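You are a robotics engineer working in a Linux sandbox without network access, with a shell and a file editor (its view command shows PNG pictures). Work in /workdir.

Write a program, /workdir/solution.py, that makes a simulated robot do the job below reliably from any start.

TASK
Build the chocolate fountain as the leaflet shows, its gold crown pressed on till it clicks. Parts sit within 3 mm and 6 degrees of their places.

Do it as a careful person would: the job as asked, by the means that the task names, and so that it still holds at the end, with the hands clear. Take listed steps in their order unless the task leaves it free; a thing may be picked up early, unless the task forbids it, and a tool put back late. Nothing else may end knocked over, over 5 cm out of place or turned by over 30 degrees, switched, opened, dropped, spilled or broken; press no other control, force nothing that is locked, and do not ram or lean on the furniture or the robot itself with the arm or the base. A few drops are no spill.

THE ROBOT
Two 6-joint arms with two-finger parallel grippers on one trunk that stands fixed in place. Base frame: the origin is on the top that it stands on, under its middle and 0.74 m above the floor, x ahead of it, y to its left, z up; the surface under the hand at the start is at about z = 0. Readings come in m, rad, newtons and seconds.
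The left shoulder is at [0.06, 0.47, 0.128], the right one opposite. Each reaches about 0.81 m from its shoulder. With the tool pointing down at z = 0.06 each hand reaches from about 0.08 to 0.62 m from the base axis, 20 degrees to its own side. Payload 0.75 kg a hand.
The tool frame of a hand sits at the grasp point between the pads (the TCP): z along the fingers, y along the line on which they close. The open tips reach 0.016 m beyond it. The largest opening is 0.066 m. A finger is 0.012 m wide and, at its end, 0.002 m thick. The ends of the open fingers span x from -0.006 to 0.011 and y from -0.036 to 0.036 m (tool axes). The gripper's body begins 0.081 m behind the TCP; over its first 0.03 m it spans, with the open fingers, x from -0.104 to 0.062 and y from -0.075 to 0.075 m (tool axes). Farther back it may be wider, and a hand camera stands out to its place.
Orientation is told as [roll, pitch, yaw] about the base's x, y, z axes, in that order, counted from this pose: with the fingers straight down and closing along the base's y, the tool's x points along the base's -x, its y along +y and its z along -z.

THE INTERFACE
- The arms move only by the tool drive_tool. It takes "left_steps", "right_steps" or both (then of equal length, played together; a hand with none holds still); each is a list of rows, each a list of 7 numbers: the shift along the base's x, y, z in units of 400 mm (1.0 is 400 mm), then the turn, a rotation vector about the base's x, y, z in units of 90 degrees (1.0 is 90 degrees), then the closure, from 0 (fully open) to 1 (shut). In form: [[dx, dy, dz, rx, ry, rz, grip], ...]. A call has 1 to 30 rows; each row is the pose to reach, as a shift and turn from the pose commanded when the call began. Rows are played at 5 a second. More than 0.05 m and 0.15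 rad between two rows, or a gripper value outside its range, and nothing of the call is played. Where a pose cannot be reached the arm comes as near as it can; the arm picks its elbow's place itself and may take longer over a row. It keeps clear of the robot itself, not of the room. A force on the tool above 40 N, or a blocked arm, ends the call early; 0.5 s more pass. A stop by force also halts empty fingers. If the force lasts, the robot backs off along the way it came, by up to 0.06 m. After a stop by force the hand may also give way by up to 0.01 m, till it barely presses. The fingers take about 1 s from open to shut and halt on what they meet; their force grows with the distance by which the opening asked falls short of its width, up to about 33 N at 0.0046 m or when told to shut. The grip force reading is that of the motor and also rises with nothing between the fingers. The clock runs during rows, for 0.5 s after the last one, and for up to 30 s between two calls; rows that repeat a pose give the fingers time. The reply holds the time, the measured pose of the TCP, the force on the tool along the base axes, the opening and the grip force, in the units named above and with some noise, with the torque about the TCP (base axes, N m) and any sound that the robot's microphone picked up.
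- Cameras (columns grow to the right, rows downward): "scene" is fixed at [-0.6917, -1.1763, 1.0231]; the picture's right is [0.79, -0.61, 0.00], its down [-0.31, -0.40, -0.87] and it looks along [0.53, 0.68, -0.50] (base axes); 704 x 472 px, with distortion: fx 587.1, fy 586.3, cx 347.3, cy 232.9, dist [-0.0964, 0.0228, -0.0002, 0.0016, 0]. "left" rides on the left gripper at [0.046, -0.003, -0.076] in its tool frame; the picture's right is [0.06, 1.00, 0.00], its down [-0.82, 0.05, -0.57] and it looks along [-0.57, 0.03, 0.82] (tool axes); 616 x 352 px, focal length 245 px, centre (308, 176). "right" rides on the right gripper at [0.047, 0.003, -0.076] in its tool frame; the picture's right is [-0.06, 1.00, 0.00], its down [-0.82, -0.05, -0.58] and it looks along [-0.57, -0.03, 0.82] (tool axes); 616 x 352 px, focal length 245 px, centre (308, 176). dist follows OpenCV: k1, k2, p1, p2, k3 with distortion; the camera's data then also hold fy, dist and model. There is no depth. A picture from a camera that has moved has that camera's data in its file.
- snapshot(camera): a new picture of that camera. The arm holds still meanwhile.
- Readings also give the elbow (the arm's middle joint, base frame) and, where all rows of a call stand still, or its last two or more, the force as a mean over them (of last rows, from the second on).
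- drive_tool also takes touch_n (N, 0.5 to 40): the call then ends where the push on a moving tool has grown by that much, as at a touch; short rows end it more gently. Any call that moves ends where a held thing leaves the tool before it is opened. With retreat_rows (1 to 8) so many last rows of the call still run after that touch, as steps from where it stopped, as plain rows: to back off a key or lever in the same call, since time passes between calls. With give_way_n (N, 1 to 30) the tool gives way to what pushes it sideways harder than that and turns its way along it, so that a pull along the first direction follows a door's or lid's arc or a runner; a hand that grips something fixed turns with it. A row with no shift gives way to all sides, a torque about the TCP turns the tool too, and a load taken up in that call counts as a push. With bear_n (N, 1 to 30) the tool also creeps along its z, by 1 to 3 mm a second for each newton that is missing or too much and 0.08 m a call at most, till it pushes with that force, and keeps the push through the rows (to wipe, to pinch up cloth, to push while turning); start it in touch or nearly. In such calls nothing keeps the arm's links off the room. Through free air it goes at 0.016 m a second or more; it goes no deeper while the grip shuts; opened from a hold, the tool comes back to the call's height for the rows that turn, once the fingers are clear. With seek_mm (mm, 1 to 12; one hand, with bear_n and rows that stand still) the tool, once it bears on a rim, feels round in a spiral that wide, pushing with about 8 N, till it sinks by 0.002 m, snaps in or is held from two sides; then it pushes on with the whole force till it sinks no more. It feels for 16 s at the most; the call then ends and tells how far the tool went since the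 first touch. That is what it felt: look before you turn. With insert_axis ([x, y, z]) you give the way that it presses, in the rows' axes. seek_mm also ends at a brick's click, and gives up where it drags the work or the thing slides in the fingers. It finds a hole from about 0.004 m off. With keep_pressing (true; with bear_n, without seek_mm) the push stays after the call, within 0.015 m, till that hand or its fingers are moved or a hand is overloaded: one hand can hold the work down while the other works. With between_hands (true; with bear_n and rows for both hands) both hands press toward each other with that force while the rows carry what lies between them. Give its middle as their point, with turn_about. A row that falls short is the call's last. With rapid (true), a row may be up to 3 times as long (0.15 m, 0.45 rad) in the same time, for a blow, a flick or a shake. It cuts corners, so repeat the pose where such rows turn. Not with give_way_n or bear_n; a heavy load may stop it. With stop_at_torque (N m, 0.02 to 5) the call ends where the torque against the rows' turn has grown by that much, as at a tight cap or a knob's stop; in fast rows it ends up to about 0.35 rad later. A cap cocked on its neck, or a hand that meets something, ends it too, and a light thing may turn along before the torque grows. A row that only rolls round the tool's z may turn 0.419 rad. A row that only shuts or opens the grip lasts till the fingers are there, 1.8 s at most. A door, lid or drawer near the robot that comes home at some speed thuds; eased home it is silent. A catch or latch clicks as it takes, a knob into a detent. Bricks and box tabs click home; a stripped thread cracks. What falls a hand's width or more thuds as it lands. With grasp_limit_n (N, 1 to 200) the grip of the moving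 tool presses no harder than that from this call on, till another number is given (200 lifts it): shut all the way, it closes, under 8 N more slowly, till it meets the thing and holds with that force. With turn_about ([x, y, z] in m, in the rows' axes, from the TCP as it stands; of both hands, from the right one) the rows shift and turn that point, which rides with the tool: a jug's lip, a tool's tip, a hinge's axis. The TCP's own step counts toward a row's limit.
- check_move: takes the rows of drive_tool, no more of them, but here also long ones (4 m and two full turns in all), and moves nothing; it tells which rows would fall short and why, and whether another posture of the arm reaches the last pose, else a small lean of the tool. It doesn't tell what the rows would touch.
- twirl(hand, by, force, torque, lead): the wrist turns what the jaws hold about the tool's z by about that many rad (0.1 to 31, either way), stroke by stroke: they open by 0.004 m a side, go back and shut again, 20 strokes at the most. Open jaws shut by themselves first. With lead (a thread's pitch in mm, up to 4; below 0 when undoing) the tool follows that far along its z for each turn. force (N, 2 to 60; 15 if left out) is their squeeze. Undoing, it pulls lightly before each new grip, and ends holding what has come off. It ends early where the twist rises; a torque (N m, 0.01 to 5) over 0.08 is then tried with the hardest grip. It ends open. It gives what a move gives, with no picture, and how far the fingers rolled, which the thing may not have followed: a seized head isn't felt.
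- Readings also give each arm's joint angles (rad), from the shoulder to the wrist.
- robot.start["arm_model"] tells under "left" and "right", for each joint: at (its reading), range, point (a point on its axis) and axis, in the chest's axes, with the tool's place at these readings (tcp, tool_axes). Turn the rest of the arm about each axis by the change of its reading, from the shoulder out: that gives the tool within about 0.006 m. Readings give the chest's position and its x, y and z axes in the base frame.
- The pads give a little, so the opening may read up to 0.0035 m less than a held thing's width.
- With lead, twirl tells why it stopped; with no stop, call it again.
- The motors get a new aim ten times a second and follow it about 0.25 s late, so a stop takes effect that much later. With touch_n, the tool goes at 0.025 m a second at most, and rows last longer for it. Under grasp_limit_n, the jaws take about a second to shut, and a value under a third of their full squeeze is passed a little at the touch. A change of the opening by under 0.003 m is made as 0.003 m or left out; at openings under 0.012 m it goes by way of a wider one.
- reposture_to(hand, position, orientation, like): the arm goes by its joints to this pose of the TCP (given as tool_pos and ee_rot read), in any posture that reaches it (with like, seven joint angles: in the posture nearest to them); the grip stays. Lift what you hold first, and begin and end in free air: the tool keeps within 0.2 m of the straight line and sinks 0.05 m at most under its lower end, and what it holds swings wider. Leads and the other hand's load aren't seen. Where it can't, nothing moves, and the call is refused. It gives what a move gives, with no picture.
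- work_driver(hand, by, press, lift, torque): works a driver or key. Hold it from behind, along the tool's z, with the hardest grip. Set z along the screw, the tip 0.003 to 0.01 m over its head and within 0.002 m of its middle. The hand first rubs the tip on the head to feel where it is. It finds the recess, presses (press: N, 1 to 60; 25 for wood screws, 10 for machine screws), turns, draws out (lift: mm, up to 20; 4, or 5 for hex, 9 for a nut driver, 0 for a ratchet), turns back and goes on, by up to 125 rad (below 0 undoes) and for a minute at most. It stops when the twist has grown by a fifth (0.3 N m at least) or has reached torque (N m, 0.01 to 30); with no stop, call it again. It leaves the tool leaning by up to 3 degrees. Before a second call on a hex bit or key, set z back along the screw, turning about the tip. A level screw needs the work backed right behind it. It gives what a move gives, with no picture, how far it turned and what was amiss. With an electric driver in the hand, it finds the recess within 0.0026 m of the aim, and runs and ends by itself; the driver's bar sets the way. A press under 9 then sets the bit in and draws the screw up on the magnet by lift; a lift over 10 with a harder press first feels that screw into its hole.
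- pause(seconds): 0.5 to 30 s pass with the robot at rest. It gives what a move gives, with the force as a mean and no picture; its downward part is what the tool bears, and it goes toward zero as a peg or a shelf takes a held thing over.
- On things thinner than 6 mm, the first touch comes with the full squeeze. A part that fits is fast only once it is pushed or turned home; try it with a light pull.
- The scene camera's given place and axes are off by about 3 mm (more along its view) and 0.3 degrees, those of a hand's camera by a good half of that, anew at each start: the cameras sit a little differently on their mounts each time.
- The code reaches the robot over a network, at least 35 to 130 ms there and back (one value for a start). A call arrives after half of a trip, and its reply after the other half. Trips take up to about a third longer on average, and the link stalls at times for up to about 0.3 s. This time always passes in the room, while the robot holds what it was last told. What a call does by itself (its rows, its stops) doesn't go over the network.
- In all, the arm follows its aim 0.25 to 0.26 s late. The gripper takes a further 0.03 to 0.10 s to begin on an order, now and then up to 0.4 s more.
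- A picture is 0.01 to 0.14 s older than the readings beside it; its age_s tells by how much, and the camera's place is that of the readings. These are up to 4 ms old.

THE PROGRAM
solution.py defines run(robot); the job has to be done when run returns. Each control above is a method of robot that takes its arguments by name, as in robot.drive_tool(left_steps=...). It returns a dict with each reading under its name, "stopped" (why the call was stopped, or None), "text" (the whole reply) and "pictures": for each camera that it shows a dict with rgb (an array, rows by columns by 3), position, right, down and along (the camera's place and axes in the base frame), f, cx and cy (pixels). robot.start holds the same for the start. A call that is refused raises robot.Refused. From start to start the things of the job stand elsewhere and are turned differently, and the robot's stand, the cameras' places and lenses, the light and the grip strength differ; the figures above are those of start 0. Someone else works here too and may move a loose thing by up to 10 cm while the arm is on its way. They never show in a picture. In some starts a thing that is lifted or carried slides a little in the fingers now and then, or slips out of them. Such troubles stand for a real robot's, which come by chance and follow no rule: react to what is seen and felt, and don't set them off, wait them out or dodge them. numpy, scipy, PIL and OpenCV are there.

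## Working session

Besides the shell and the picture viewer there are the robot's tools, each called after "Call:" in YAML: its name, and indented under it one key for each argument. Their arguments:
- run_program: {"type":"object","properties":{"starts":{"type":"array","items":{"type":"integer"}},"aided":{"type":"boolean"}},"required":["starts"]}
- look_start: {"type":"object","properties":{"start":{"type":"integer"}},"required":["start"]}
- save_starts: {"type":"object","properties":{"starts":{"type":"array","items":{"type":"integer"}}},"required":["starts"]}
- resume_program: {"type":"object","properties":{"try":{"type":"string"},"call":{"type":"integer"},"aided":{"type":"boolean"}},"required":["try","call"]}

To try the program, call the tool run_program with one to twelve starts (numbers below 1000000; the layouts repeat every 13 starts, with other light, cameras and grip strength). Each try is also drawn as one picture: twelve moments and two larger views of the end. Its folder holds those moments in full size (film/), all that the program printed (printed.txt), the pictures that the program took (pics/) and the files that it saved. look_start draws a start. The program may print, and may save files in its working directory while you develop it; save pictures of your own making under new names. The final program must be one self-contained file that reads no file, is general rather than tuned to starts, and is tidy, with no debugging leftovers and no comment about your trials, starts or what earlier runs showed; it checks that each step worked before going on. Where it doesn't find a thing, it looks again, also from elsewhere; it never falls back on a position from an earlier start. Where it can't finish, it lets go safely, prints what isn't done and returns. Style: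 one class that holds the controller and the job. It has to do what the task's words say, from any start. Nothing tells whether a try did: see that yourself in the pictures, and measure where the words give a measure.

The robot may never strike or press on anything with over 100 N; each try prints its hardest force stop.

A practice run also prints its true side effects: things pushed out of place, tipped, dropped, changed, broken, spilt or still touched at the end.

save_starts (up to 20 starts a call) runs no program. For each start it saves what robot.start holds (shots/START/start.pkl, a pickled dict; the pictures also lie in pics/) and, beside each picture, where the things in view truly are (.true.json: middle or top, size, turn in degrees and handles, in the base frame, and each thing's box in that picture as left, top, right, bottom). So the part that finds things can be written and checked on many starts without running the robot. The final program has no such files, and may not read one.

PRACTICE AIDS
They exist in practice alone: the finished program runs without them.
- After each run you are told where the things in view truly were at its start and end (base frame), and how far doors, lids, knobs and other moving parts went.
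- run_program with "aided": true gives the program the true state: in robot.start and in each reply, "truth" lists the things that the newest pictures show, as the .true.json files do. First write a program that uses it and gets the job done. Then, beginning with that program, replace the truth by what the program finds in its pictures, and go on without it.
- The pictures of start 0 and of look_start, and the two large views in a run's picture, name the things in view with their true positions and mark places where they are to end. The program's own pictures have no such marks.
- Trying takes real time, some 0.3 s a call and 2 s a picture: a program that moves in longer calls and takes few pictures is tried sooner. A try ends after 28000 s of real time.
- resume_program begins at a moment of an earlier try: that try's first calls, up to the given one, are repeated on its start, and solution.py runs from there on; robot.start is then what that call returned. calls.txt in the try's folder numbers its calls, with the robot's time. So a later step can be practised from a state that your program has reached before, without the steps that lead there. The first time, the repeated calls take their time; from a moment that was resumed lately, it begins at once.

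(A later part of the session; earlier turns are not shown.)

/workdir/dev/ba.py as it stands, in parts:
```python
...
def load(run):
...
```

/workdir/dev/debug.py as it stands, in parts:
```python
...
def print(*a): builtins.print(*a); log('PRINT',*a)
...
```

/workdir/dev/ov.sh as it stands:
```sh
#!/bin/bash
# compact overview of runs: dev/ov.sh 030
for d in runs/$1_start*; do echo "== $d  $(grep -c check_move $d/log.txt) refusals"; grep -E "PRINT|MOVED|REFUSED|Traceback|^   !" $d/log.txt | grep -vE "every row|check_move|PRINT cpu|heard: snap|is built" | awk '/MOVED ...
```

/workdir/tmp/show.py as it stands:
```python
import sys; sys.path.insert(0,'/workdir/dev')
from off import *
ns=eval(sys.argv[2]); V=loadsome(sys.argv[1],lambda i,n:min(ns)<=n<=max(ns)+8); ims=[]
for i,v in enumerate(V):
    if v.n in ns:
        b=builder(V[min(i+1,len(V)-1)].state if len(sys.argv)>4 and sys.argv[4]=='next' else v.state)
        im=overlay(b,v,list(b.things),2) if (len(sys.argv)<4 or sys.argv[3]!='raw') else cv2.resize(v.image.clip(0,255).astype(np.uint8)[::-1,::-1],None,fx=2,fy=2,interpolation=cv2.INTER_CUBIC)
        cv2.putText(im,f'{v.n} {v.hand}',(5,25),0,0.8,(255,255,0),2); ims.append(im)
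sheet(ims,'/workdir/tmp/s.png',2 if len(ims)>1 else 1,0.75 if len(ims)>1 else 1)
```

Call:
run_program:
  starts: [140,214,156,157,158,159,160,161,162,163]
  aided: true

```text
start 140: the program ran to its end; ended at 828 s after 741 calls; force stops 0; side effects: none; picture: runs/045_start140/film.png
truly, at the start (base frame, m): fountain basin middle [0.359, 0.203, 0.018], turned 78.0 degrees; auger middle [0.258, 0.406, 0.093], turned -91.0 degrees; fountain column middle [0.388, 0.39, 0.078], turned -84.0 degrees; large fountain tier middle [0.179, -0.115, 0.017], turned -48.0 degrees; medium fountain tier middle [0.218, -0.321, 0.016], turned 30.0 degrees; small fountain tier middle [0.399, -0.215, 0.014], turned 3.0 degrees; auger guide middle [0.322, -0.501, 0.017], turned 93.0 degrees; fountain crown middle [0.544, -0.377, 0.013], turned -30.0 degrees; fountain base middle [0.375, 0.0, 0.058], turned -90.0 degrees; fountain leaflet middle [0.627, 0.219, 0.133], turned -88.0 degrees; auger holder middle [0.258, 0.406, 0.017], turned -91.0 degrees
truly, at the end (base frame, m): fountain basin middle [0.375, -0.001, 0.088], turned 102.0 degrees; fountain column middle [0.375, -0.001, 0.152], turned 174.0 degrees; large fountain tier middle [0.375, 0.0, 0.129], turned -111.0 degrees; medium fountain tier middle [0.375, 0.0, 0.166], turned 109.0 degrees; small fountain tier middle [0.375, 0.0, 0.199], turned -51.0 degrees; auger guide middle [0.375, -0.001, 0.243], turned -135.0 degrees; fountain crown middle [0.375, -0.001, 0.232], turned 86.0 degrees; auger holder middle [0.254, 0.405, 0.017], turned -91.0 degrees; rose bush middle [0.265, 0.61, 0.033], turned -90.0 degrees; rose bush middle [0.33, 0.61, 0.033], turned -90.0 degrees; podium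 middle [0.405, 0.61, 0.023], turned -90.0 degrees; parts holder middle [0.338, 0.67, 0.009], turned -90.0 degrees; blue racehorse middle [0.26, 0.715, 0.038], turned -90.0 degrees; purple racehorse middle [0.31, 0.715, 0.038], turned -90.0 degrees; red racehorse middle [0.36, 0.715, 0.038], turned -90.0 degrees
The fountain is built and its crown has clicked.

start 214: the program ran to its end; ended at 724 s after 711 calls; force stops 0; side effects: none; picture: runs/045_start214/film.png
truly, at the start (base frame, m): fountain basin middle [0.169, 0.098, 0.018], turned -79.0 degrees; auger middle [0.205, 0.294, 0.093], turned -123.0 degrees; fountain column middle [0.383, 0.339, 0.078], turned -41.0 degrees; large fountain tier middle [0.095, -0.179, 0.017], turned 82.0 degrees; medium fountain tier middle [0.41, -0.536, 0.016], turned 57.0 degrees; small fountain tier middle [0.449, -0.268, 0.014], turned 173.0 degrees; auger guide middle [0.236, -0.332, 0.017], turned 177.0 degrees; fountain crown middle [0.5, -0.39, 0.013], turned 6.0 degrees; rose bush middle [0.33, 0.51, 0.033], turned -90.0 degrees; podium middle [0.405, 0.51, 0.023], turned -90.0 degrees; rose bush middle [0.265, 0.51, 0.033], turned -90.0 degrees; yellow racehorse middle [0.41, 0.615, 0.038], turned -90.0 degrees; red racehorse middle [0.36, 0.615, 0.038], turned -90.0 degrees; parts holder middle [0.338, 0.57, 0.009], turned -90.0 degrees; finish banner middle [0.51, 0.57, 0.013], turned -90.0 degrees; fountain base middle [0.375, -0.1, 0.058], turned -90.0 degrees
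truly, at the end (base frame, m): fountain basin middle [0.374, -0.1, 0.088], turned -114.0 degrees; fountain column middle [0.374, -0.1, 0.152], turned -141.0 degrees; large fountain tier middle [0.374, -0.1, 0.129], turned 16.0 degrees; medium fountain tier middle [0.374, -0.1, 0.166], turned -180.0 degrees; small fountain tier middle [0.374, -0.1, 0.199], turned 160.0 degrees; auger guide middle [0.374, -0.1, 0.243], turned -116.0 degrees; fountain crown middle [0.374, -0.1, 0.232], turned 86.0 degrees; rose bush middle [0.265, 0.51, 0.033], turned -90.0 degrees; rose bush middle [0.33, 0.51, 0.033], turned -90.0 degrees; auger holder middle [0.2, 0.295, 0.017], turned -123.0 degrees; podium middle [0.405, 0.51, 0.023], turned -90.0 degrees; parts holder middle [0.338, 0.57, 0.009], turned -90.0 degrees; yellow racehorse middle [0.41, 0.615, 0.038], turned -90.0 degrees; fountain base middle [0.375, -0.1, 0.058], turned -90.0 degrees; finish banner middle [0.51, 0.57, 0.013], turned -90.0 degrees
Trouble with the large tier: the large tier is not where it was
The fountain is built and its crown has clicked.

start 156: the program ran to its end; ended at 781 s after 698 calls; force stops 0; side effects: none; picture: runs/045_start156/film.png
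truly, at the start (base frame, m): fountain basin middle [0.345, 0.249, 0.018], turned -85.0 degrees; auger middle [0.189, 0.402, 0.093], turned -88.0 degrees; fountain column middle [0.132, 0.208, 0.078], turned 180.0 degrees; large fountain tier middle [0.279, -0.175, 0.017], turned -81.0 degrees; medium fountain tier middle [0.271, -0.334, 0.016], turned 89.0 degrees; small fountain tier middle [0.485, -0.171, 0.014], turned -71.0 degrees; auger guide middle [0.483, -0.285, 0.017], turned -136.0 degrees; fountain crown middle [0.2, 0.016, 0.013], turned 160.0 degrees; fountain base middle [0.375, 0.0, 0.058], turned -90.0 degrees; fountain leaflet middle [0.561, 0.327, 0.133], turned -91.0 degrees; auger holder middle [0.189, 0.402, 0.017], turned -88.0 degrees
truly, at the end (base frame, m): fountain basin middle [0.375, 0.0, 0.088], turned -138.0 degrees; fountain column middle [0.376, 0.0, 0.152], turned 144.0 degrees; large fountain tier middle [0.376, 0.0, 0.129], turned -155.0 degrees; medium fountain tier middle [0.376, 0.0, 0.166], turned -175.0 degrees; small fountain tier middle [0.376, 0.0, 0.199], turned -82.0 degrees; auger guide middle [0.376, -0.001, 0.243], turned 168.0 degrees; fountain crown middle [0.376, 0.0, 0.232], turned 157.0 degrees; auger holder middle [0.189, 0.404, 0.017], turned -88.0 degrees; rose bush middle [0.265, 0.61, 0.033], turned -90.0 degrees; rose bush middle [0.33, 0.61, 0.033], turned -90.0 degrees; fountain leaflet middle [0.561, 0.327, 0.133], turned -91.0 degrees; podium middle [0.405, 0.61, 0.023], turned -90.0 degrees; parts holder middle [0.338, 0.67, 0.009], turned -90.0 degrees; blue racehorse middle [0.26, 0.715, 0.038], turned -90.0 degrees; purple racehorse middle [0.31, 0.715, 0.038], turned -90.0 degrees; red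 racehorse middle [0.36, 0.715, 0.038], turned -90.0 degrees
The fountain is built and its crown has clicked.

start 157: the program ran to its end; ended at 848 s after 711 calls; force stops 0; side effects: none; picture: runs/045_start157/film.png
truly, at the start (base frame, m): fountain basin middle [0.217, 0.223, 0.018], turned -105.0 degrees; auger middle [0.219, 0.389, 0.093], turned -93.0 degrees; fountain column middle [0.409, 0.449, 0.078], turned 158.0 degrees; large fountain tier middle [0.234, -0.208, 0.017], turned 36.0 degrees; medium fountain tier middle [0.312, -0.419, 0.016], turned 34.0 degrees; small fountain tier middle [0.451, -0.156, 0.014], turned -176.0 degrees; auger guide middle [0.474, -0.485, 0.017], turned -7.0 degrees; fountain crown middle [0.485, -0.307, 0.013], turned -177.0 degrees; fountain base middle [0.375, 0.0, 0.058], turned -90.0 degrees; fountain leaflet middle [0.624, 0.157, 0.133], turned -92.0 degrees; auger holder middle [0.219, 0.389, 0.017], turned -93.0 degrees
truly, at the end (base frame, m): fountain basin middle [0.375, 0.0, 0.088], turned -145.0 degrees; fountain column middle [0.374, 0.0, 0.152], turned 59.0 degrees; large fountain tier middle [0.374, 0.0, 0.129], turned -50.0 degrees; medium fountain tier middle [0.375, 0.001, 0.166], turned -6.0 degrees; small fountain tier middle [0.375, 0.001, 0.199], turned 130.0 degrees; auger guide middle [0.375, 0.0, 0.243], turned 147.0 degrees; fountain crown middle [0.374, 0.0, 0.232], turned -61.0 degrees; auger holder middle [0.215, 0.387, 0.017], turned -93.0 degrees; rose bush middle [0.265, 0.61, 0.033], turned -90.0 degrees; rose bush middle [0.33, 0.61, 0.033], turned -90.0 degrees; podium middle [0.405, 0.61, 0.023], turned -90.0 degrees; parts holder middle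 [0.338, 0.67, 0.009], turned -90.0 degrees; red racehorse middle [0.36, 0.715, 0.038], turned -90.0 degrees
The fountain is built and its crown has clicked.

start 158: the program ran to its end; ended at 699 s after 704 calls; force stops 0; side effects: none; picture: runs/045_start158/film.png
truly, at the start (base frame, m): fountain basin middle [0.17, 0.083, 0.018], turned 175.0 degrees; auger middle [0.175, 0.282, 0.093], turned -86.0 degrees; fountain column middle [0.358, 0.35, 0.078], turned -17.0 degrees; large fountain tier middle [0.246, -0.38, 0.017], turned -91.0 degrees; medium fountain tier middle [0.489, -0.549, 0.016], turned -26.0 degrees; small fountain tier middle [0.448, -0.329, 0.014], turned 139.0 degrees; auger guide middle [0.622, -0.156, 0.017], turned -85.0 degrees; fountain crown middle [0.154, -0.142, 0.013], turned -48.0 degrees; fountain base middle [0.375, -0.1, 0.058], turned -90.0 degrees; fountain leaflet middle [0.56, 0.221, 0.133], turned -90.0 degrees; auger holder middle [0.175, 0.282, 0.017], turned -86.0 degrees
truly, at the end (base frame, m): fountain basin middle [0.375, -0.1, 0.088], turned 145.0 degrees; fountain column middle [0.375, -0.1, 0.152], turned -114.0 degrees; large fountain tier middle [0.375, -0.1, 0.129], turned -99.0 degrees; medium fountain tier middle [0.375, -0.1, 0.166], turned 93.0 degrees; small fountain tier middle [0.375, -0.1, 0.199], turned -167.0 degrees; auger guide middle [0.375, -0.101, 0.243], turned -57.0 degrees; fountain crown middle [0.375, -0.1, 0.232], turned -26.0 degrees; rose bush middle [0.265, 0.51, 0.033], turned -90.0 degrees; rose bush middle [0.33, 0.51, 0.033], turned -90.0 degrees; auger holder middle [0.175, 0.286, 0.017], turned -87.0 degrees; blue racehorse middle [0.26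, 0.615, 0.038], turned -90.0 degrees; purple racehorse middle [0.31, 0.615, 0.038], turned -90.0 degrees; parts holder middle [0.338, 0.57, 0.009], turned -90.0 degrees; red racehorse middle [0.36, 0.615, 0.038], turned -90.0 degrees; fountain leaflet middle [0.56, 0.221, 0.133], turned -90.0 degrees; fountain base middle [0.375, -0.1, 0.058], turned -90.0 degrees
Trouble with the large tier: the large tier has slipped
The fountain is built and its crown has clicked.

start 159: the program ran to its end; ended at 1979 s after 1184 calls; force stops 0; side effects: none; picture: runs/045_start159/film.png
truly, at the start (base frame, m): fountain basin middle [0.292, 0.222, 0.018], turned 93.0 degrees; auger middle [0.123, 0.263, 0.093], turned -81.0 degrees; fountain column middle [0.375, 0.506, 0.078], turned -112.0 degrees; large fountain tier middle [0.229, -0.192, 0.017], turned -88.0 degrees; medium fountain tier middle [0.221, -0.379, 0.016], turned 48.0 degrees; small fountain tier middle [0.387, -0.177, 0.014], turned 56.0 degrees; auger guide middle [0.518, -0.28, 0.017], turned -113.0 degrees; fountain crown middle [0.482, -0.403, 0.013], turned 120.0 degrees; fountain base middle [0.275, 0.0, 0.058], turned -90.0 degrees; fountain leaflet middle [0.533, 0.239, 0.133], turned -88.0 degrees; auger holder middle [0.123, 0.263, 0.017], turned -81.0 degrees
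truly, at the end (base frame, m): fountain basin middle [0.275, -0.001, 0.088], turned 115.0 degrees; auger middle [0.275, 0.0, 0.175], turned -90.0 degrees; fountain column middle [0.389, 0.622, 0.025], turned 18.0 degrees; large fountain tier middle [0.229, -0.192, 0.017], turned -88.0 degrees; medium fountain tier middle [0.221, -0.379, 0.016], turned 48.0 degrees; small fountain tier middle [0.387, -0.177, 0.014], turned 56.0 degrees; auger guide middle [0.518, -0.28, 0.017], turned -113.0 degrees; fountain crown middle [0.482, -0.403, 0.013], turned 120.0 degrees; podium middle [0.305, 0.61, 0.023], turned -90.0 degrees; rose bush middle [0.165, 0.61, 0.033], turned -90.0 degrees; auger holder middle [0.122, 0.265, 0.017], turned -81.0 degrees; fountain leaflet middle [0.533, 0.239, 0.133], turned -88.0 degrees; parts holder middle [0.238, 0.67, 0.009], turned -90.0 degrees; yellow racehorse middle [0.31, 0.715, 0.038], turned -90.0 degrees; purple racehorse middle [0.21, 0.715, 0.038], turned -90.0 degrees; blue racehorse middle [0.16, 0.715, 0.038], turned -90.0 degrees
Trouble with the column: the column has slipped
Trouble with the column: the column is not to be found
Trouble with the column: the column is not to be found
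Trouble with the column: the column is not to be found
Trouble with the column: the column is not to be found
Trouble with the column: no hand can get at the column
Trouble with the column: the column is not to be found
Trouble with the column: the column is not to be found
Trouble with the column: the column is not to be found
Trouble with the column: the column is not to be found
Giving up: the column could not be put on
Not done: column, large tier, medium tier, small tier, crown, guide

start 160: the program ran to its end; ended at 673 s after 691 calls; force stops 0; side effects: none; picture: runs/045_start160/film.png
truly, at the start (base frame, m): fountain basin middle [0.224, 0.26, 0.018], turned 179.0 degrees; auger middle [0.294, 0.444, 0.093], turned -119.0 degrees; fountain column middle [0.377, 0.276, 0.078], turned -116.0 degrees; large fountain tier middle [0.151, -0.063, 0.017], turned -97.0 degrees; medium fountain tier middle [0.14, -0.235, 0.016], turned -153.0 degrees; small fountain tier middle [0.513, -0.079, 0.014], turned 97.0 degrees; auger guide middle [0.275, -0.481, 0.017], turned -113.0 degrees; fountain crown middle [0.306, -0.161, 0.013], turned 135.0 degrees; fountain base middle [0.325, 0.05, 0.058], turned -90.0 degrees; fountain leaflet middle [0.561, 0.253, 0.133], turned -92.0 degrees
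truly, at the end (base frame, m): fountain basin middle [0.325, 0.05, 0.088], turned 126.0 degrees; fountain column middle [0.325, 0.05, 0.152], turned -102.0 degrees; large fountain tier middle [0.325, 0.05, 0.129], turned -147.0 degrees; medium fountain tier middle [0.325, 0.05, 0.166], turned 123.0 degrees; small fountain tier middle [0.325, 0.05, 0.199], turned 84.0 degrees; auger guide middle [0.325, 0.049, 0.243], turned 19.0 degrees; fountain crown middle [0.325, 0.05, 0.232], turned 47.0 degrees; auger holder middle [0.291, 0.444, 0.017], turned -120.0 degrees; fountain leaflet middle [0.561, 0.253, 0.133], turned -92.0 degrees; fountain base middle [0.325, 0.05, 0.058], turned -90.0 degrees
The fountain is built and its crown has clicked.

start 161: the program ran to its end; ended at 793 s after 694 calls; force stops 0; side effects: none; picture: runs/045_start161/film.png
truly, at the start (base frame, m): fountain basin middle [0.387, 0.178, 0.018], turned 179.0 degrees; auger middle [0.325, 0.356, 0.093], turned -112.0 degrees; fountain column middle [0.194, 0.11, 0.078], turned -81.0 degrees; large fountain tier middle [0.272, -0.233, 0.017], turned 173.0 degrees; medium fountain tier middle [0.222, -0.468, 0.016], turned -167.0 degrees; small fountain tier middle [0.48, -0.401, 0.014], turned -2.0 degrees; auger guide middle [0.573, -0.125, 0.017], turned 109.0 degrees; fountain crown middle [0.443, -0.206, 0.013], turned 51.0 degrees; fountain base middle [0.375, -0.05, 0.058], turned -90.0 degrees; fountain leaflet middle [0.631, 0.173, 0.133], turned -91.0 degrees; auger holder middle [0.325, 0.356, 0.017], turned -112.0 degrees
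truly, at the end (base frame, m): fountain basin middle [0.375, -0.049, 0.088], turned 121.0 degrees; fountain column middle [0.375, -0.049, 0.152], turned -103.0 degrees; large fountain tier middle [0.375, -0.049, 0.129], turned 98.0 degrees; medium fountain tier middle [0.375, -0.049, 0.166], turned 6.0 degrees; small fountain tier middle [0.375, -0.049, 0.199], turned 7.0 degrees; auger guide middle [0.374, -0.049, 0.243], turned 101.0 degrees; fountain crown middle [0.375, -0.049, 0.232], turned 29.0 degrees; auger holder middle [0.32, 0.356, 0.017], turned -111.0 degrees
Trouble with the guide: the guide is not on its seat
The fountain is built and its crown has clicked.

start 162: the program ran to its end; ended at 695 s after 699 calls; force stops 0; side effects: none; picture: runs/045_start162/film.png
truly, at the start (base frame, m): fountain basin middle [0.169, 0.098, 0.018], turned -79.0 degrees; auger middle [0.205, 0.294, 0.093], turned -123.0 degrees; fountain column middle [0.383, 0.339, 0.078], turned -41.0 degrees; large fountain tier middle [0.095, -0.179, 0.017], turned 82.0 degrees; medium fountain tier middle [0.409, -0.536, 0.016], turned 57.0 degrees; small fountain tier middle [0.449, -0.268, 0.014], turned 173.0 degrees; auger guide middle [0.236, -0.332, 0.017], turned 177.0 degrees; fountain crown middle [0.499, -0.391, 0.013], turned 6.0 degrees; fountain base middle [0.375, -0.1, 0.058], turned -90.0 degrees; fountain leaflet middle [0.594, 0.054, 0.133], turned -93.0 degrees; auger holder middle [0.205, 0.294, 0.017], turned -123.0 degrees
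truly, at the end (base frame, m): fountain basin middle [0.375, -0.099, 0.088], turned -115.0 degrees; fountain column middle [0.375, -0.099, 0.152], turned -136.0 degrees; large fountain tier middle [0.375, -0.099, 0.129], turned 104.0 degrees; medium fountain tier middle [0.375, -0.099, 0.166], turned -180.0 degrees; small fountain tier middle [0.375, -0.099, 0.199], turned 162.0 degrees; auger guide middle [0.375, -0.099, 0.243], turned -114.0 degrees; fountain crown middle [0.375, -0.099, 0.232], turned 83.0 degrees; rose bush middle [0.265, 0.51, 0.033], turned -90.0 degrees; rose bush middle [0.33, 0.51, 0.033], turned -90.0 degrees; auger holder middle [0.205, 0.297, 0.017], turned -124.0 degrees; podium middle [0.405, 0.51, 0.023], turned -90.0 degrees; blue racehorse middle [0.26, 0.615, 0.038], turned -90.0 degrees; purple racehorse middle [0.31, 0.615, 0.038], turned -90.0 degrees; parts holder middle [0.338, 0.57, 0.009], turned -90.0 degrees; red racehorse middle [0.36, 0.615, 0.038], turned -90.0 degrees; yellow racehorse middle [0.41, 0.615, 0.038], turned -90.0 degrees
The fountain is built and its crown has clicked.

start 163: the program ran to its end; ended at 727 s after 719 calls; force stops 0; side effects: none; picture: runs/045_start163/film.png
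truly, at the start (base frame, m): fountain basin middle [0.312, 0.203, 0.018], turned -6.0 degrees; auger middle [0.236, 0.399, 0.093], turned -60.0 degrees; fountain column middle [0.389, 0.398, 0.078], turned 93.0 degrees; large fountain tier middle [0.288, -0.178, 0.017], turned 93.0 degrees; medium fountain tier middle [0.105, -0.274, 0.016], turned -49.0 degrees; small fountain tier middle [0.553, -0.232, 0.014], turned -13.0 degrees; auger guide middle [0.572, -0.362, 0.017], turned 146.0 degrees; fountain crown middle [0.438, -0.204, 0.013], turned -161.0 degrees; fountain base middle [0.375, 0.0, 0.058], turned -90.0 degrees; fountain leaflet middle [0.606, 0.107, 0.133], turned -90.0 degrees; auger holder middle [0.236, 0.399, 0.017], turned -60.0 degrees
truly, at the end (base frame, m): fountain basin middle [0.374, 0.0, 0.088], turned -60.0 degrees; fountain column middle [0.375, 0.0, 0.152], turned -8.0 degrees; large fountain tier middle [0.374, 0.0, 0.129], turned 12.0 degrees; medium fountain tier middle [0.375, 0.0, 0.166], turned -152.0 degrees; small fountain tier middle [0.375, 0.0, 0.199], turned -17.0 degrees; auger guide middle [0.374, 0.0, 0.243], turned 122.0 degrees; fountain crown middle [0.375, 0.0, 0.232], turned 136.0 degrees; auger holder middle [0.234, 0.398, 0.017], turned -60.0 degrees; rose bush middle [0.265, 0.61, 0.033], turned -90.0 degrees; rose bush middle [0.33, 0.61, 0.033], turned -90.0 degrees; podium middle [0.405, 0.61, 0.023], turned -90.0 degrees; parts holder middle [0.338, 0.67, 0.009], turned -90.0 degrees; blue racehorse middle [0.26, 0.715, 0.038], turned -90.0 degrees; purple racehorse middle [0.31, 0.715, 0.038], turned -90.0 degrees; red racehorse middle [0.36, 0.715, 0.038], turned -90.0 degrees
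Trouble with the basin: the basin is not where it was
The fountain is built and its crown has clicked.
```

```bash
cd /workdir; dev/ov.sh 045 | head -50; grep -n -B22 -A3 "column has slipped" runs/045_start159/log.txt | cut -c1-170; grep -n -B12 "guide is not on its seat" runs/045_start161/log.txt | cut -c1-170
```

```text
== runs/045_start140  8 refusals
   MOVED 206 auger holder [0.258, 0.406, 0.017] [0.253, 0.405, 0.017] 0
   ! 571 drive_tool stopped in row 3 (right hand): it sank and bears again, or is held from two sides; the commanded pose is now the measured one ['the right tool went si
== runs/045_start156  8 refusals
== runs/045_start157  8 refusals
   MOVED 152 auger holder [0.219, 0.389, 0.017] [0.215, 0.387, 0.017] 0
== runs/045_start158  9 refusals
   MOVED 147 auger holder [0.175, 0.282, 0.017] [0.175, 0.286, 0.017] 0
   ! 307 drive_tool stopped in row 10 (right hand): the held thing left the tool; the commanded pose is now the measured one ['stopped in row 10 (right hand): the held th
PRINT Trouble with the large tier: the large tier has slipped
== runs/045_start159  3 refusals
   ! 216 drive_tool stopped in row 4 (left hand): the held thing left the tool; the commanded pose is now the measured one ['stopped in row 4 (left hand): the held thing 
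PRINT Trouble with the column: the column has slipped
PRINT Trouble with the column: the column is not to be found
PRINT Trouble with the column: the column is not to be found
PRINT Trouble with the column: the column is not to be found
PRINT Trouble with the column: the column is not to be found
PRINT Trouble with the column: no hand can get at the column
PRINT Trouble with the column: the column is not to be found
PRINT Trouble with the column: the column is not to be found
PRINT Trouble with the column: the column is not to be found
PRINT Trouble with the column: the column is not to be found
PRINT Giving up: the column could not be put on
PRINT Not done: column, large tier, medium tier, small tier, crown, guide
== runs/045_start160  9 refusals
== runs/045_start161  8 refusals
   MOVED 147 auger holder [0.325, 0.356, 0.017] [0.32, 0.356, 0.017] 0
PRINT Trouble with the guide: the guide is not on its seat
== runs/045_start162  8 refusals
== runs/045_start163  11 refusals
   MOVED 71 fountain basin [0.312, 0.203, 0.018] [0.304, 0.259, 0.018] 0
PRINT Trouble with the basin: the basin is not where it was
== runs/045_start214  9 refusals
   MOVED 151 auger holder [0.205, 0.294, 0.017] [0.201, 0.296, 0.017] 0
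   MOVED 303 large fountain tier [0.095, -0.179, 0.017] [0.116, -0.094, 0.017] 0
PRINT Trouble with the large tier: the large tier is not where it was
728-    fit 201 left column+0 n0 sc 0.57 sur 1.2 [-0.4  0.6  0.7] [0.2 0.1 0.1]
729-    fit 201 left column+0 n0 sc 0.58 sur 0.3 [-0.4  0.6  0.6] [0.2 0.1 0.1]
730-    fit 203 left column+0 n0 sc 0.68 sur 2.3 [0.3 0.1 1. ] [0.4 0.1 0.3]
731-    fit 203 left column+0 n0 sc 0.69 sur 1.7 [0.3 0.  1. ] [0.4 0.1 0.3]
732-  drive 204 left cmd [-0.2  1.8 -2.7] [ 0.  0. -0.] got [-1.5  1.4 -0.9] [ 0.5  0.1 -0.1] gap 65.8 F [ 1.1 -1.9  4.3]  
733-    fit 205 left column+0 n0 sc 0.65 sur 2.4 [-0.1  0.2  0.6] [ 0.2 -0.   0.1]
734-    fit 205 left column+0 n0 sc 0.66 sur 0.7 [-0.2  0.2  0.7] [0.2 0.  0.1]
735-  drive 206 left cmd [  6.1  36.6 -28. ] [ 0.  0. -0.] got [  7.1  36.  -27.9] [ 0.2 -0.2  0. ] gap 65.8 F [ 1.6 -1.9  4.1]  
736-    fit 207 left column+0 n0 sc 0.65 sur 0.9 [0.1 0.3 0. ] [-0.2 -0.   0. ]
737-    fit 207 left column+0 n0 sc 0.65 sur 0.8 [0.1 0.3 0. ] [-0.2 -0.   0. ]
738-  drive 208 left cmd [  1.8  22.3 -15.8] [ 0.  0. -0.] got [  1.8  23.2 -16.6] [-0.1 -0.1  0. ] gap 65.8 F [ 2.4 -2.2  4.7]  
739-    fit 209 left column+0 n0 sc 0.66 sur 0.8 [0.1 0.2 0. ] [-0.2 -0.   0. ]
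740-    fit 209 left column+0 n0 sc 0.66 sur 0.7 [0.1 0.2 0. ] [-0.2  0.   0. ]
741-  drive 210 left cmd [ 1.   7.1 -4.9] [ 0.  0. -0.] got [ 1.3  7.6 -5.2] [ 0.2  0.  -0. ] gap 65.8 F [ 2.2 -2.7  4.5]  
742-  drive 211 left cmd [ 0.2  3.5 -2.7] [ 0.  0. -0.] got [ 1.1  3.9 -2.3] [ 0. -0.  0.] gap 65.8 F [ 0.5 -2.5  4.3]  
743-  drive 212 left cmd [-0.6  2.1 -2.2] [ 0.  0. -0.] got [-1.2  0.5 -1.6] [ 0. -0. -0.] gap 65.8 F [ 1.3 -2.1  4. ]  
744-  drive 213 left cmd [0. 0. 0.] [0. 0. 0.] got [ 0.3  0.5 -0.8] [ 0.  -0.1 -0.1] gap 46.5 F [-0.2 -2.6  5. ]  
745-    fit 214 left column+0 n0 sc 0.74 sur 0.1 [-0.  -0.2 -0. ] [0.2 0.  0. ]
746-    fit 214 left column+0 n0 sc 0.74 sur 0.0 [-0.  -0.2  0. ] [0.2 0.  0. ]
747-  drive 215 left cmd [ 0.   0.  60.3] [0. 0. 0.] got [-2.8  1.8 47.9] [ 0.4  2.2 -0. ] gap 46.5 F [-1.5  0.3 -9.1]  
748-   ! 216 drive_tool stopped in row 4 (left hand): the held thing left the tool; the commanded pose is now the measured one ['stopped in row 4 (left hand): the held th
749-  drive 216 left cmd [ 2.8 -1.8 12.4] [-0.4 -2.2  0. ] got [ 3.4 -1.2 15.4] [-0.3 -2.7  0. ] gap 0.0 F [-1.8  1.2 -0.6]  
750:PRINT Trouble with the column: the column has slipped
751-RECOVER 216 column
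752-  drive 218 left cmd [0. 0. 0.] [0. 0. 0.] got [ 0.  0. -0.] [0. 0. 0.] gap 65.5 F [-2.1  1.2  0.4]  
753-  drive 219 left cmd [ -8.3 -55.9  41.3] [0. 0. 0.] got [ -9.3 -55.3  36.2] [0.6 1.1 0.1] gap 65.5 F [-1.4  2.6 -6.4]  
1525-    fit 672 left guide+0 none
1526-    fit 672 left guide+0 none
1527-    fit 672 left guide+0 n0 sc 0.51 sur 12.5 [ 3.2  3.2 -6.4] [-2.6  4.  17.9]
1528-  OBS 672 | h 5.0 aside 7.52 9.45 turn [ 8.7 -6.2]
1529-  drive 673 right cmd [0. 0. 0.] [0. 0. 0.] got [0.1 0.  0.2] [ 0. -0.  0.] gap 33.3 F [-0.1  0.   1.4]  
1530-  drive 674 right cmd [-28.7 -38.2  51.1] [0. 0. 0.] got [-26.2 -35.1  45. ] [-0.6  0.5  0. ] gap 33.3 F [ 5.  11.   1.8]  
1531-    fit 675 left base+0 n0 sc 0.50 sur 0.2 [-0.   0.1  0. ] [-0.1  0.   0.1]
1532-    fit 675 left guide+0 n0 sc 0.23 sur 6.6 [ 1.6 -1.5  0.2] [-0.1  0.2  0.6]
1533-    fit 675 left guide+0 n0 sc 0.21 sur 2.2 [ 1.9  1.4 -2. ] [-2.6 -0.2 -1.2]
1534-    fit 676 right base+0 n0 sc 0.73 sur 2.3 [ 0.  -0.8  0.8] [-0.5  0.   0.1]
1535-    fit 676 right guide+0 n0 sc 0.34 sur 4.2 [0.7 2.1 0.6] [ 0.8 -0.1 -0.8]
1536-    fit 676 right guide+0 n0 sc 0.54 sur 28.0 [ 0.2 -2.5  5.6] [-9.2  0.5  1. ]
1537:PRINT Trouble with the guide: the guide is not on its seat
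```

View /workdir/runs/045_start159/film.png

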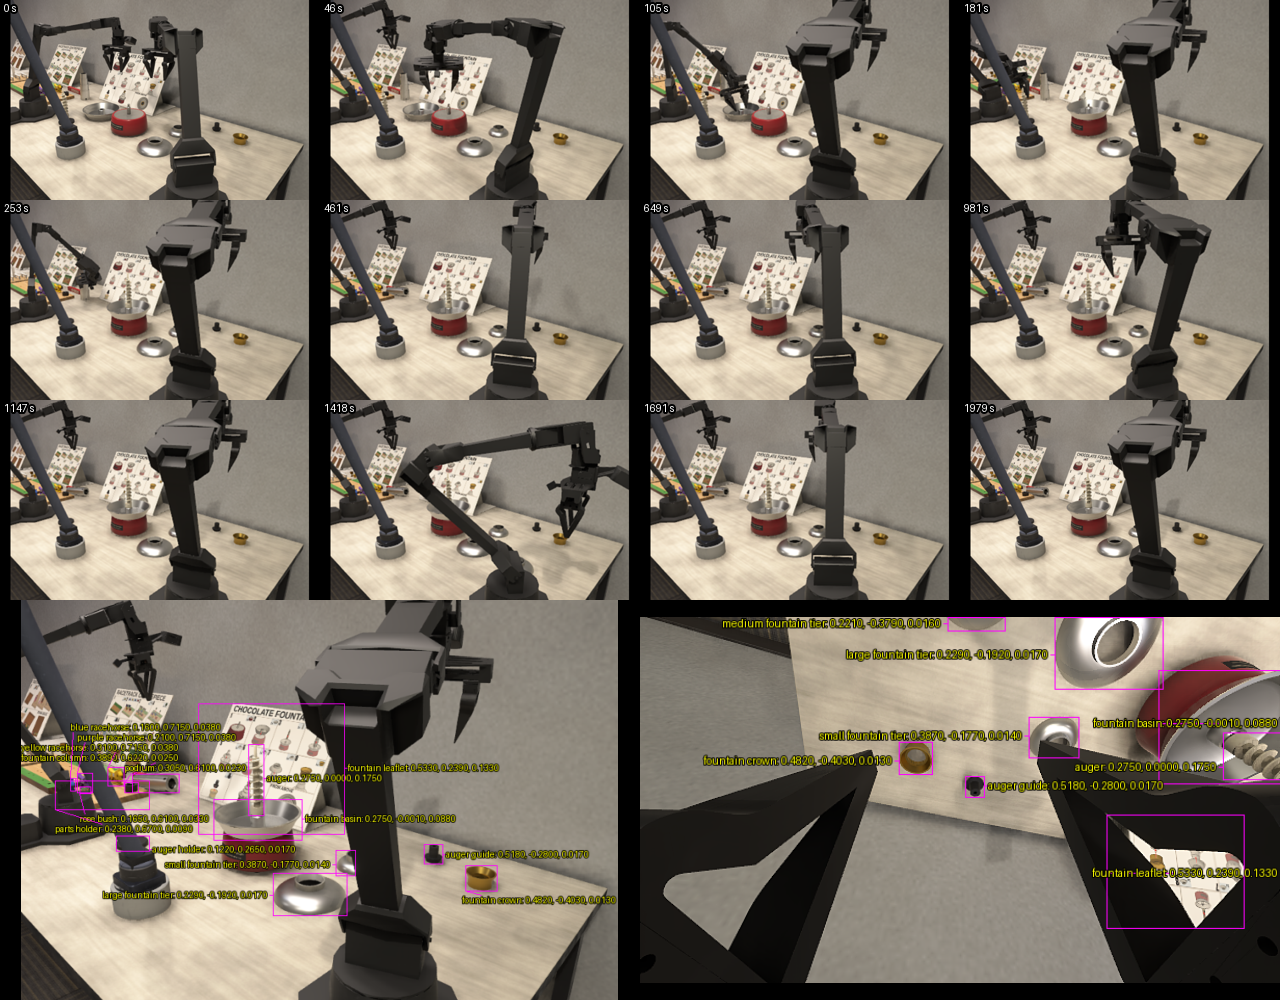

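```bash
cd /workdir; grep -H "has slipped" runs/0[23]*/printed.txt runs/04[45]*/printed.txt | cut -c1-100; ls -d runs/0[23]*_start* runs/04[45]* | wc -l; sed -n 1495,1528p runs/045_start161/log.txt | cut -c1-150; python3 - <<'E'
import json,glob
seen={}
for f in glob.glob('shots/*/pics/*.true.json')+glob.glob('shots/*/*.true.json'):
    d=json.load(open(f)); s=f.split('/')[1]
    for t in (d if isinstance(d,list) else d.get('things',[])): seen.setdefault(s,{})[t['name']]=t
for s,d in list(seen.items())[:40]:
    if 'fountain base' in d and len(d)>13:
        b=d['fountain base']['centre']
        print(s,[(n,round(t['centre'][0]-b[0],3),round(t['centre'][1]-b[1],3),t['size']) for n,t in d.items() if 'fountain' not in n and 'auger' not in n]); break
E
```

```text
runs/030_start113/printed.txt:Trouble with the basin: the basin has slipped
runs/032_start203/printed.txt:Trouble with the large tier: the large tier has slipped
runs/032_start203/printed.txt:Trouble with the large tier: the large tier has slipped
runs/036_start214/printed.txt:Trouble with the crown: the crown has slipped
runs/037_start143/printed.txt:Trouble with the large tier: the large tier has slipped
runs/037_start214/printed.txt:Trouble with the column: the column has slipped
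runs/039_start110/printed.txt:Trouble with the auger: the auger has slipped
runs/045_start158/printed.txt:Trouble with the large tier: the large tier has slipped
runs/045_start159/printed.txt:Trouble with the column: the column has slipped
96
  drive 662 right cmd [ 0.2 -0.  -1. ] [-0.  0.  0.] got [-0.   0.2  0. ] [0. 0. 0.] gap 18.3 F [5.5 6.  5.6]  | h 11.5 aside 0.29 -0.21 turn [-0.8  0
  drive 663 right cmd [ 0.2 -0.1 -1. ] [-0.  0.  0.] got [-0.  -0.1 -1.7] [ 0.  -0.   0.1] gap 18.3 F [5.9 8.8 5.7]  | h 9.8 aside 0.29 -0.10 turn [-0
    fit 664 right guide+0 n0 sc 0.59 sur 0.0 [ 0. -0. -0.] [-0.  0. -0.]
    fit 664 right guide+0 n0 sc 0.59 sur 0.0 [ 0. -0. -0.] [-0. -0. -0.]
    fit 665 left base+0 n0 sc 0.47 sur 0.8 [-0.  -0.1  0.2] [-0.3  0.   0.1]
    fit 665 left column+0 none
    fit 665 left guide+0 n0 sc 0.35 sur 4.7 [ 0.2  1.1 -3. ] [-1.7  0.   0.3]
  OBS 665 | h 10.3 aside 0.18 -0.21 turn [-0.8  0.6]
  drive 666 right cmd [ 0.1 -0.1 -1. ] [-0.  0.  0.] got [-0.1 -0.5 -1.9] [-0.1  0.1 -0. ] gap 18.3 F [5.8 8.2 6.3]  | h 8.4 aside 0.34 0.35 turn [-0.
  drive 667 right cmd [ 0.1  0.1 -6. ] [0. 0. 0.] got [-0.   0.4 -5.4] [ 0.1 -0.1 -0. ] gap 18.3 F [5.6 9.2 5.6]  | h 3.0 aside 0.32 -0.09 turn [-0.8 
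    fit 668 right guide+0 n0 sc 0.61 sur 0.0 [ 0.  -0.1  0.1] [-0.  0.  0.]
    fit 668 right guide+0 n0 sc 0.63 sur 0.0 [ 0.1 -0.  -0.1] [-0.   0.   0.1]
    fit 669 left base+0 n0 sc 0.48 sur 0.6 [ 0.1  0.1 -0.3] [-0.2  0.   0.2]
    fit 669 left column+0 none
    fit 669 left guide+0 n0 sc 0.40 sur 0.2 [ 0.1 -0.3  1.4] [0.1 0.  0.1]
  OBS 669 | h 2.8 aside 0.23 -0.18 turn [-0.8  0.6]
  drive 670 right cmd [-0.  -0.  -3.8] [0. 0. 0.] got [-0.  -0.  -2.6] [ 0.2 -0.1 -0. ] gap 18.3 F [ 7.5 10.2  6.9]  | h 0.2 aside 0.16 -0.29 turn [-1
    fit 671 right guide+0 n0 sc 0.66 sur 0.3 [-0.  -0.   0.2] [0.4 0.  0. ]
    fit 671 right guide+0 n0 sc 0.66 sur 0.0 [-0.  -0.   0.2] [0.4 0.  0. ]
    fit 672 left base+0 n0 sc 0.49 sur 1.5 [ 0.2 -0.1 -0.6] [0.  0.  0.1]
    fit 672 left column+0 none
    fit 672 left guide+0 none
    fit 672 left guide+0 none
    fit 672 left guide+0 none
    fit 672 left guide+0 none
    fit 672 left guide+0 none
    fit 672 left guide+0 n0 sc 0.49 sur 0.5 [-0.7  2.1  0.4] [ 0.5 -0.4 -2.2]
    fit 672 left guide+0 none
    fit 672 left guide+0 none
    fit 672 left guide+0 n0 sc 0.46 sur 1.9 [-4.   1.9 -1.9] [-0.6 -2.1 -6.4]
    fit 672 left guide+0 none
    fit 672 left guide+0 none
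    fit 672 left guide+0 n0 sc 0.51 sur 12.5 [ 3.2  3.2 -6.4] [-2.6  4.  17.9]
  OBS 672 | h 5.0 aside 7.52 9.45 turn [ 8.7 -6.2]
```

```bash
cd /workdir; python3 - <<'E'
import pickle
v=pickle.load(open('runs/045_start159/views.pkl','rb'))
print([(w['n'],w['hand'][0]) for w in v if 216<w['n']<300])
for n,t in v[-1]['truth'].items():
    if 'fountain' not in n and 'auger' not in n or 'column' in n: print(n,t['centre'],t['size'],t['yaw'])
E
python3 tmp/show.py 045_start159 "list(range(217,246))" raw
```

```text
[(224, 'l'), (226, 'l'), (229, 'l'), (235, 'l'), (237, 'l'), (240, 'l'), (242, 'l'), (245, 'l'), (247, 'l'), (249, 'l'), (251, 'l'), (256, 'r'), (258, 'r'), (262, 'r'), (264, 'r'), (267, 'r'), (269, 'r'), (271, 'r'), (273, 'r'), (279, 'r'), (282, 'r'), (286, 'r'), (290, 'l'), (292, 'l'), (295, 'l'), (297, 'l')]
fountain column [0.389, 0.622, 0.025] [0.053, 0.053, 0.155] 18.0
rose bush [0.165, 0.61, 0.033] [0.029, 0.029, 0.051] -90.0
podium [0.305, 0.61, 0.023] [0.038, 0.038, 0.031] -90.0
parts holder [0.238, 0.67, 0.009] [0.2, 0.203, 0.018] -90.0
purple racehorse [0.21, 0.715, 0.038] [0.076, 0.014, 0.062] -90.0
yellow racehorse [0.31, 0.715, 0.038] [0.076, 0.014, 0.062] -90.0
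finish banner [0.421, 0.689, 0.013] [0.192, 0.018, 0.026] -83.0
blue racehorse [0.16, 0.715, 0.038] [0.076, 0.014, 0.062] -90.0
red racehorse [0.26, 0.715, 0.038] [0.076, 0.014, 0.062] -90.0
```

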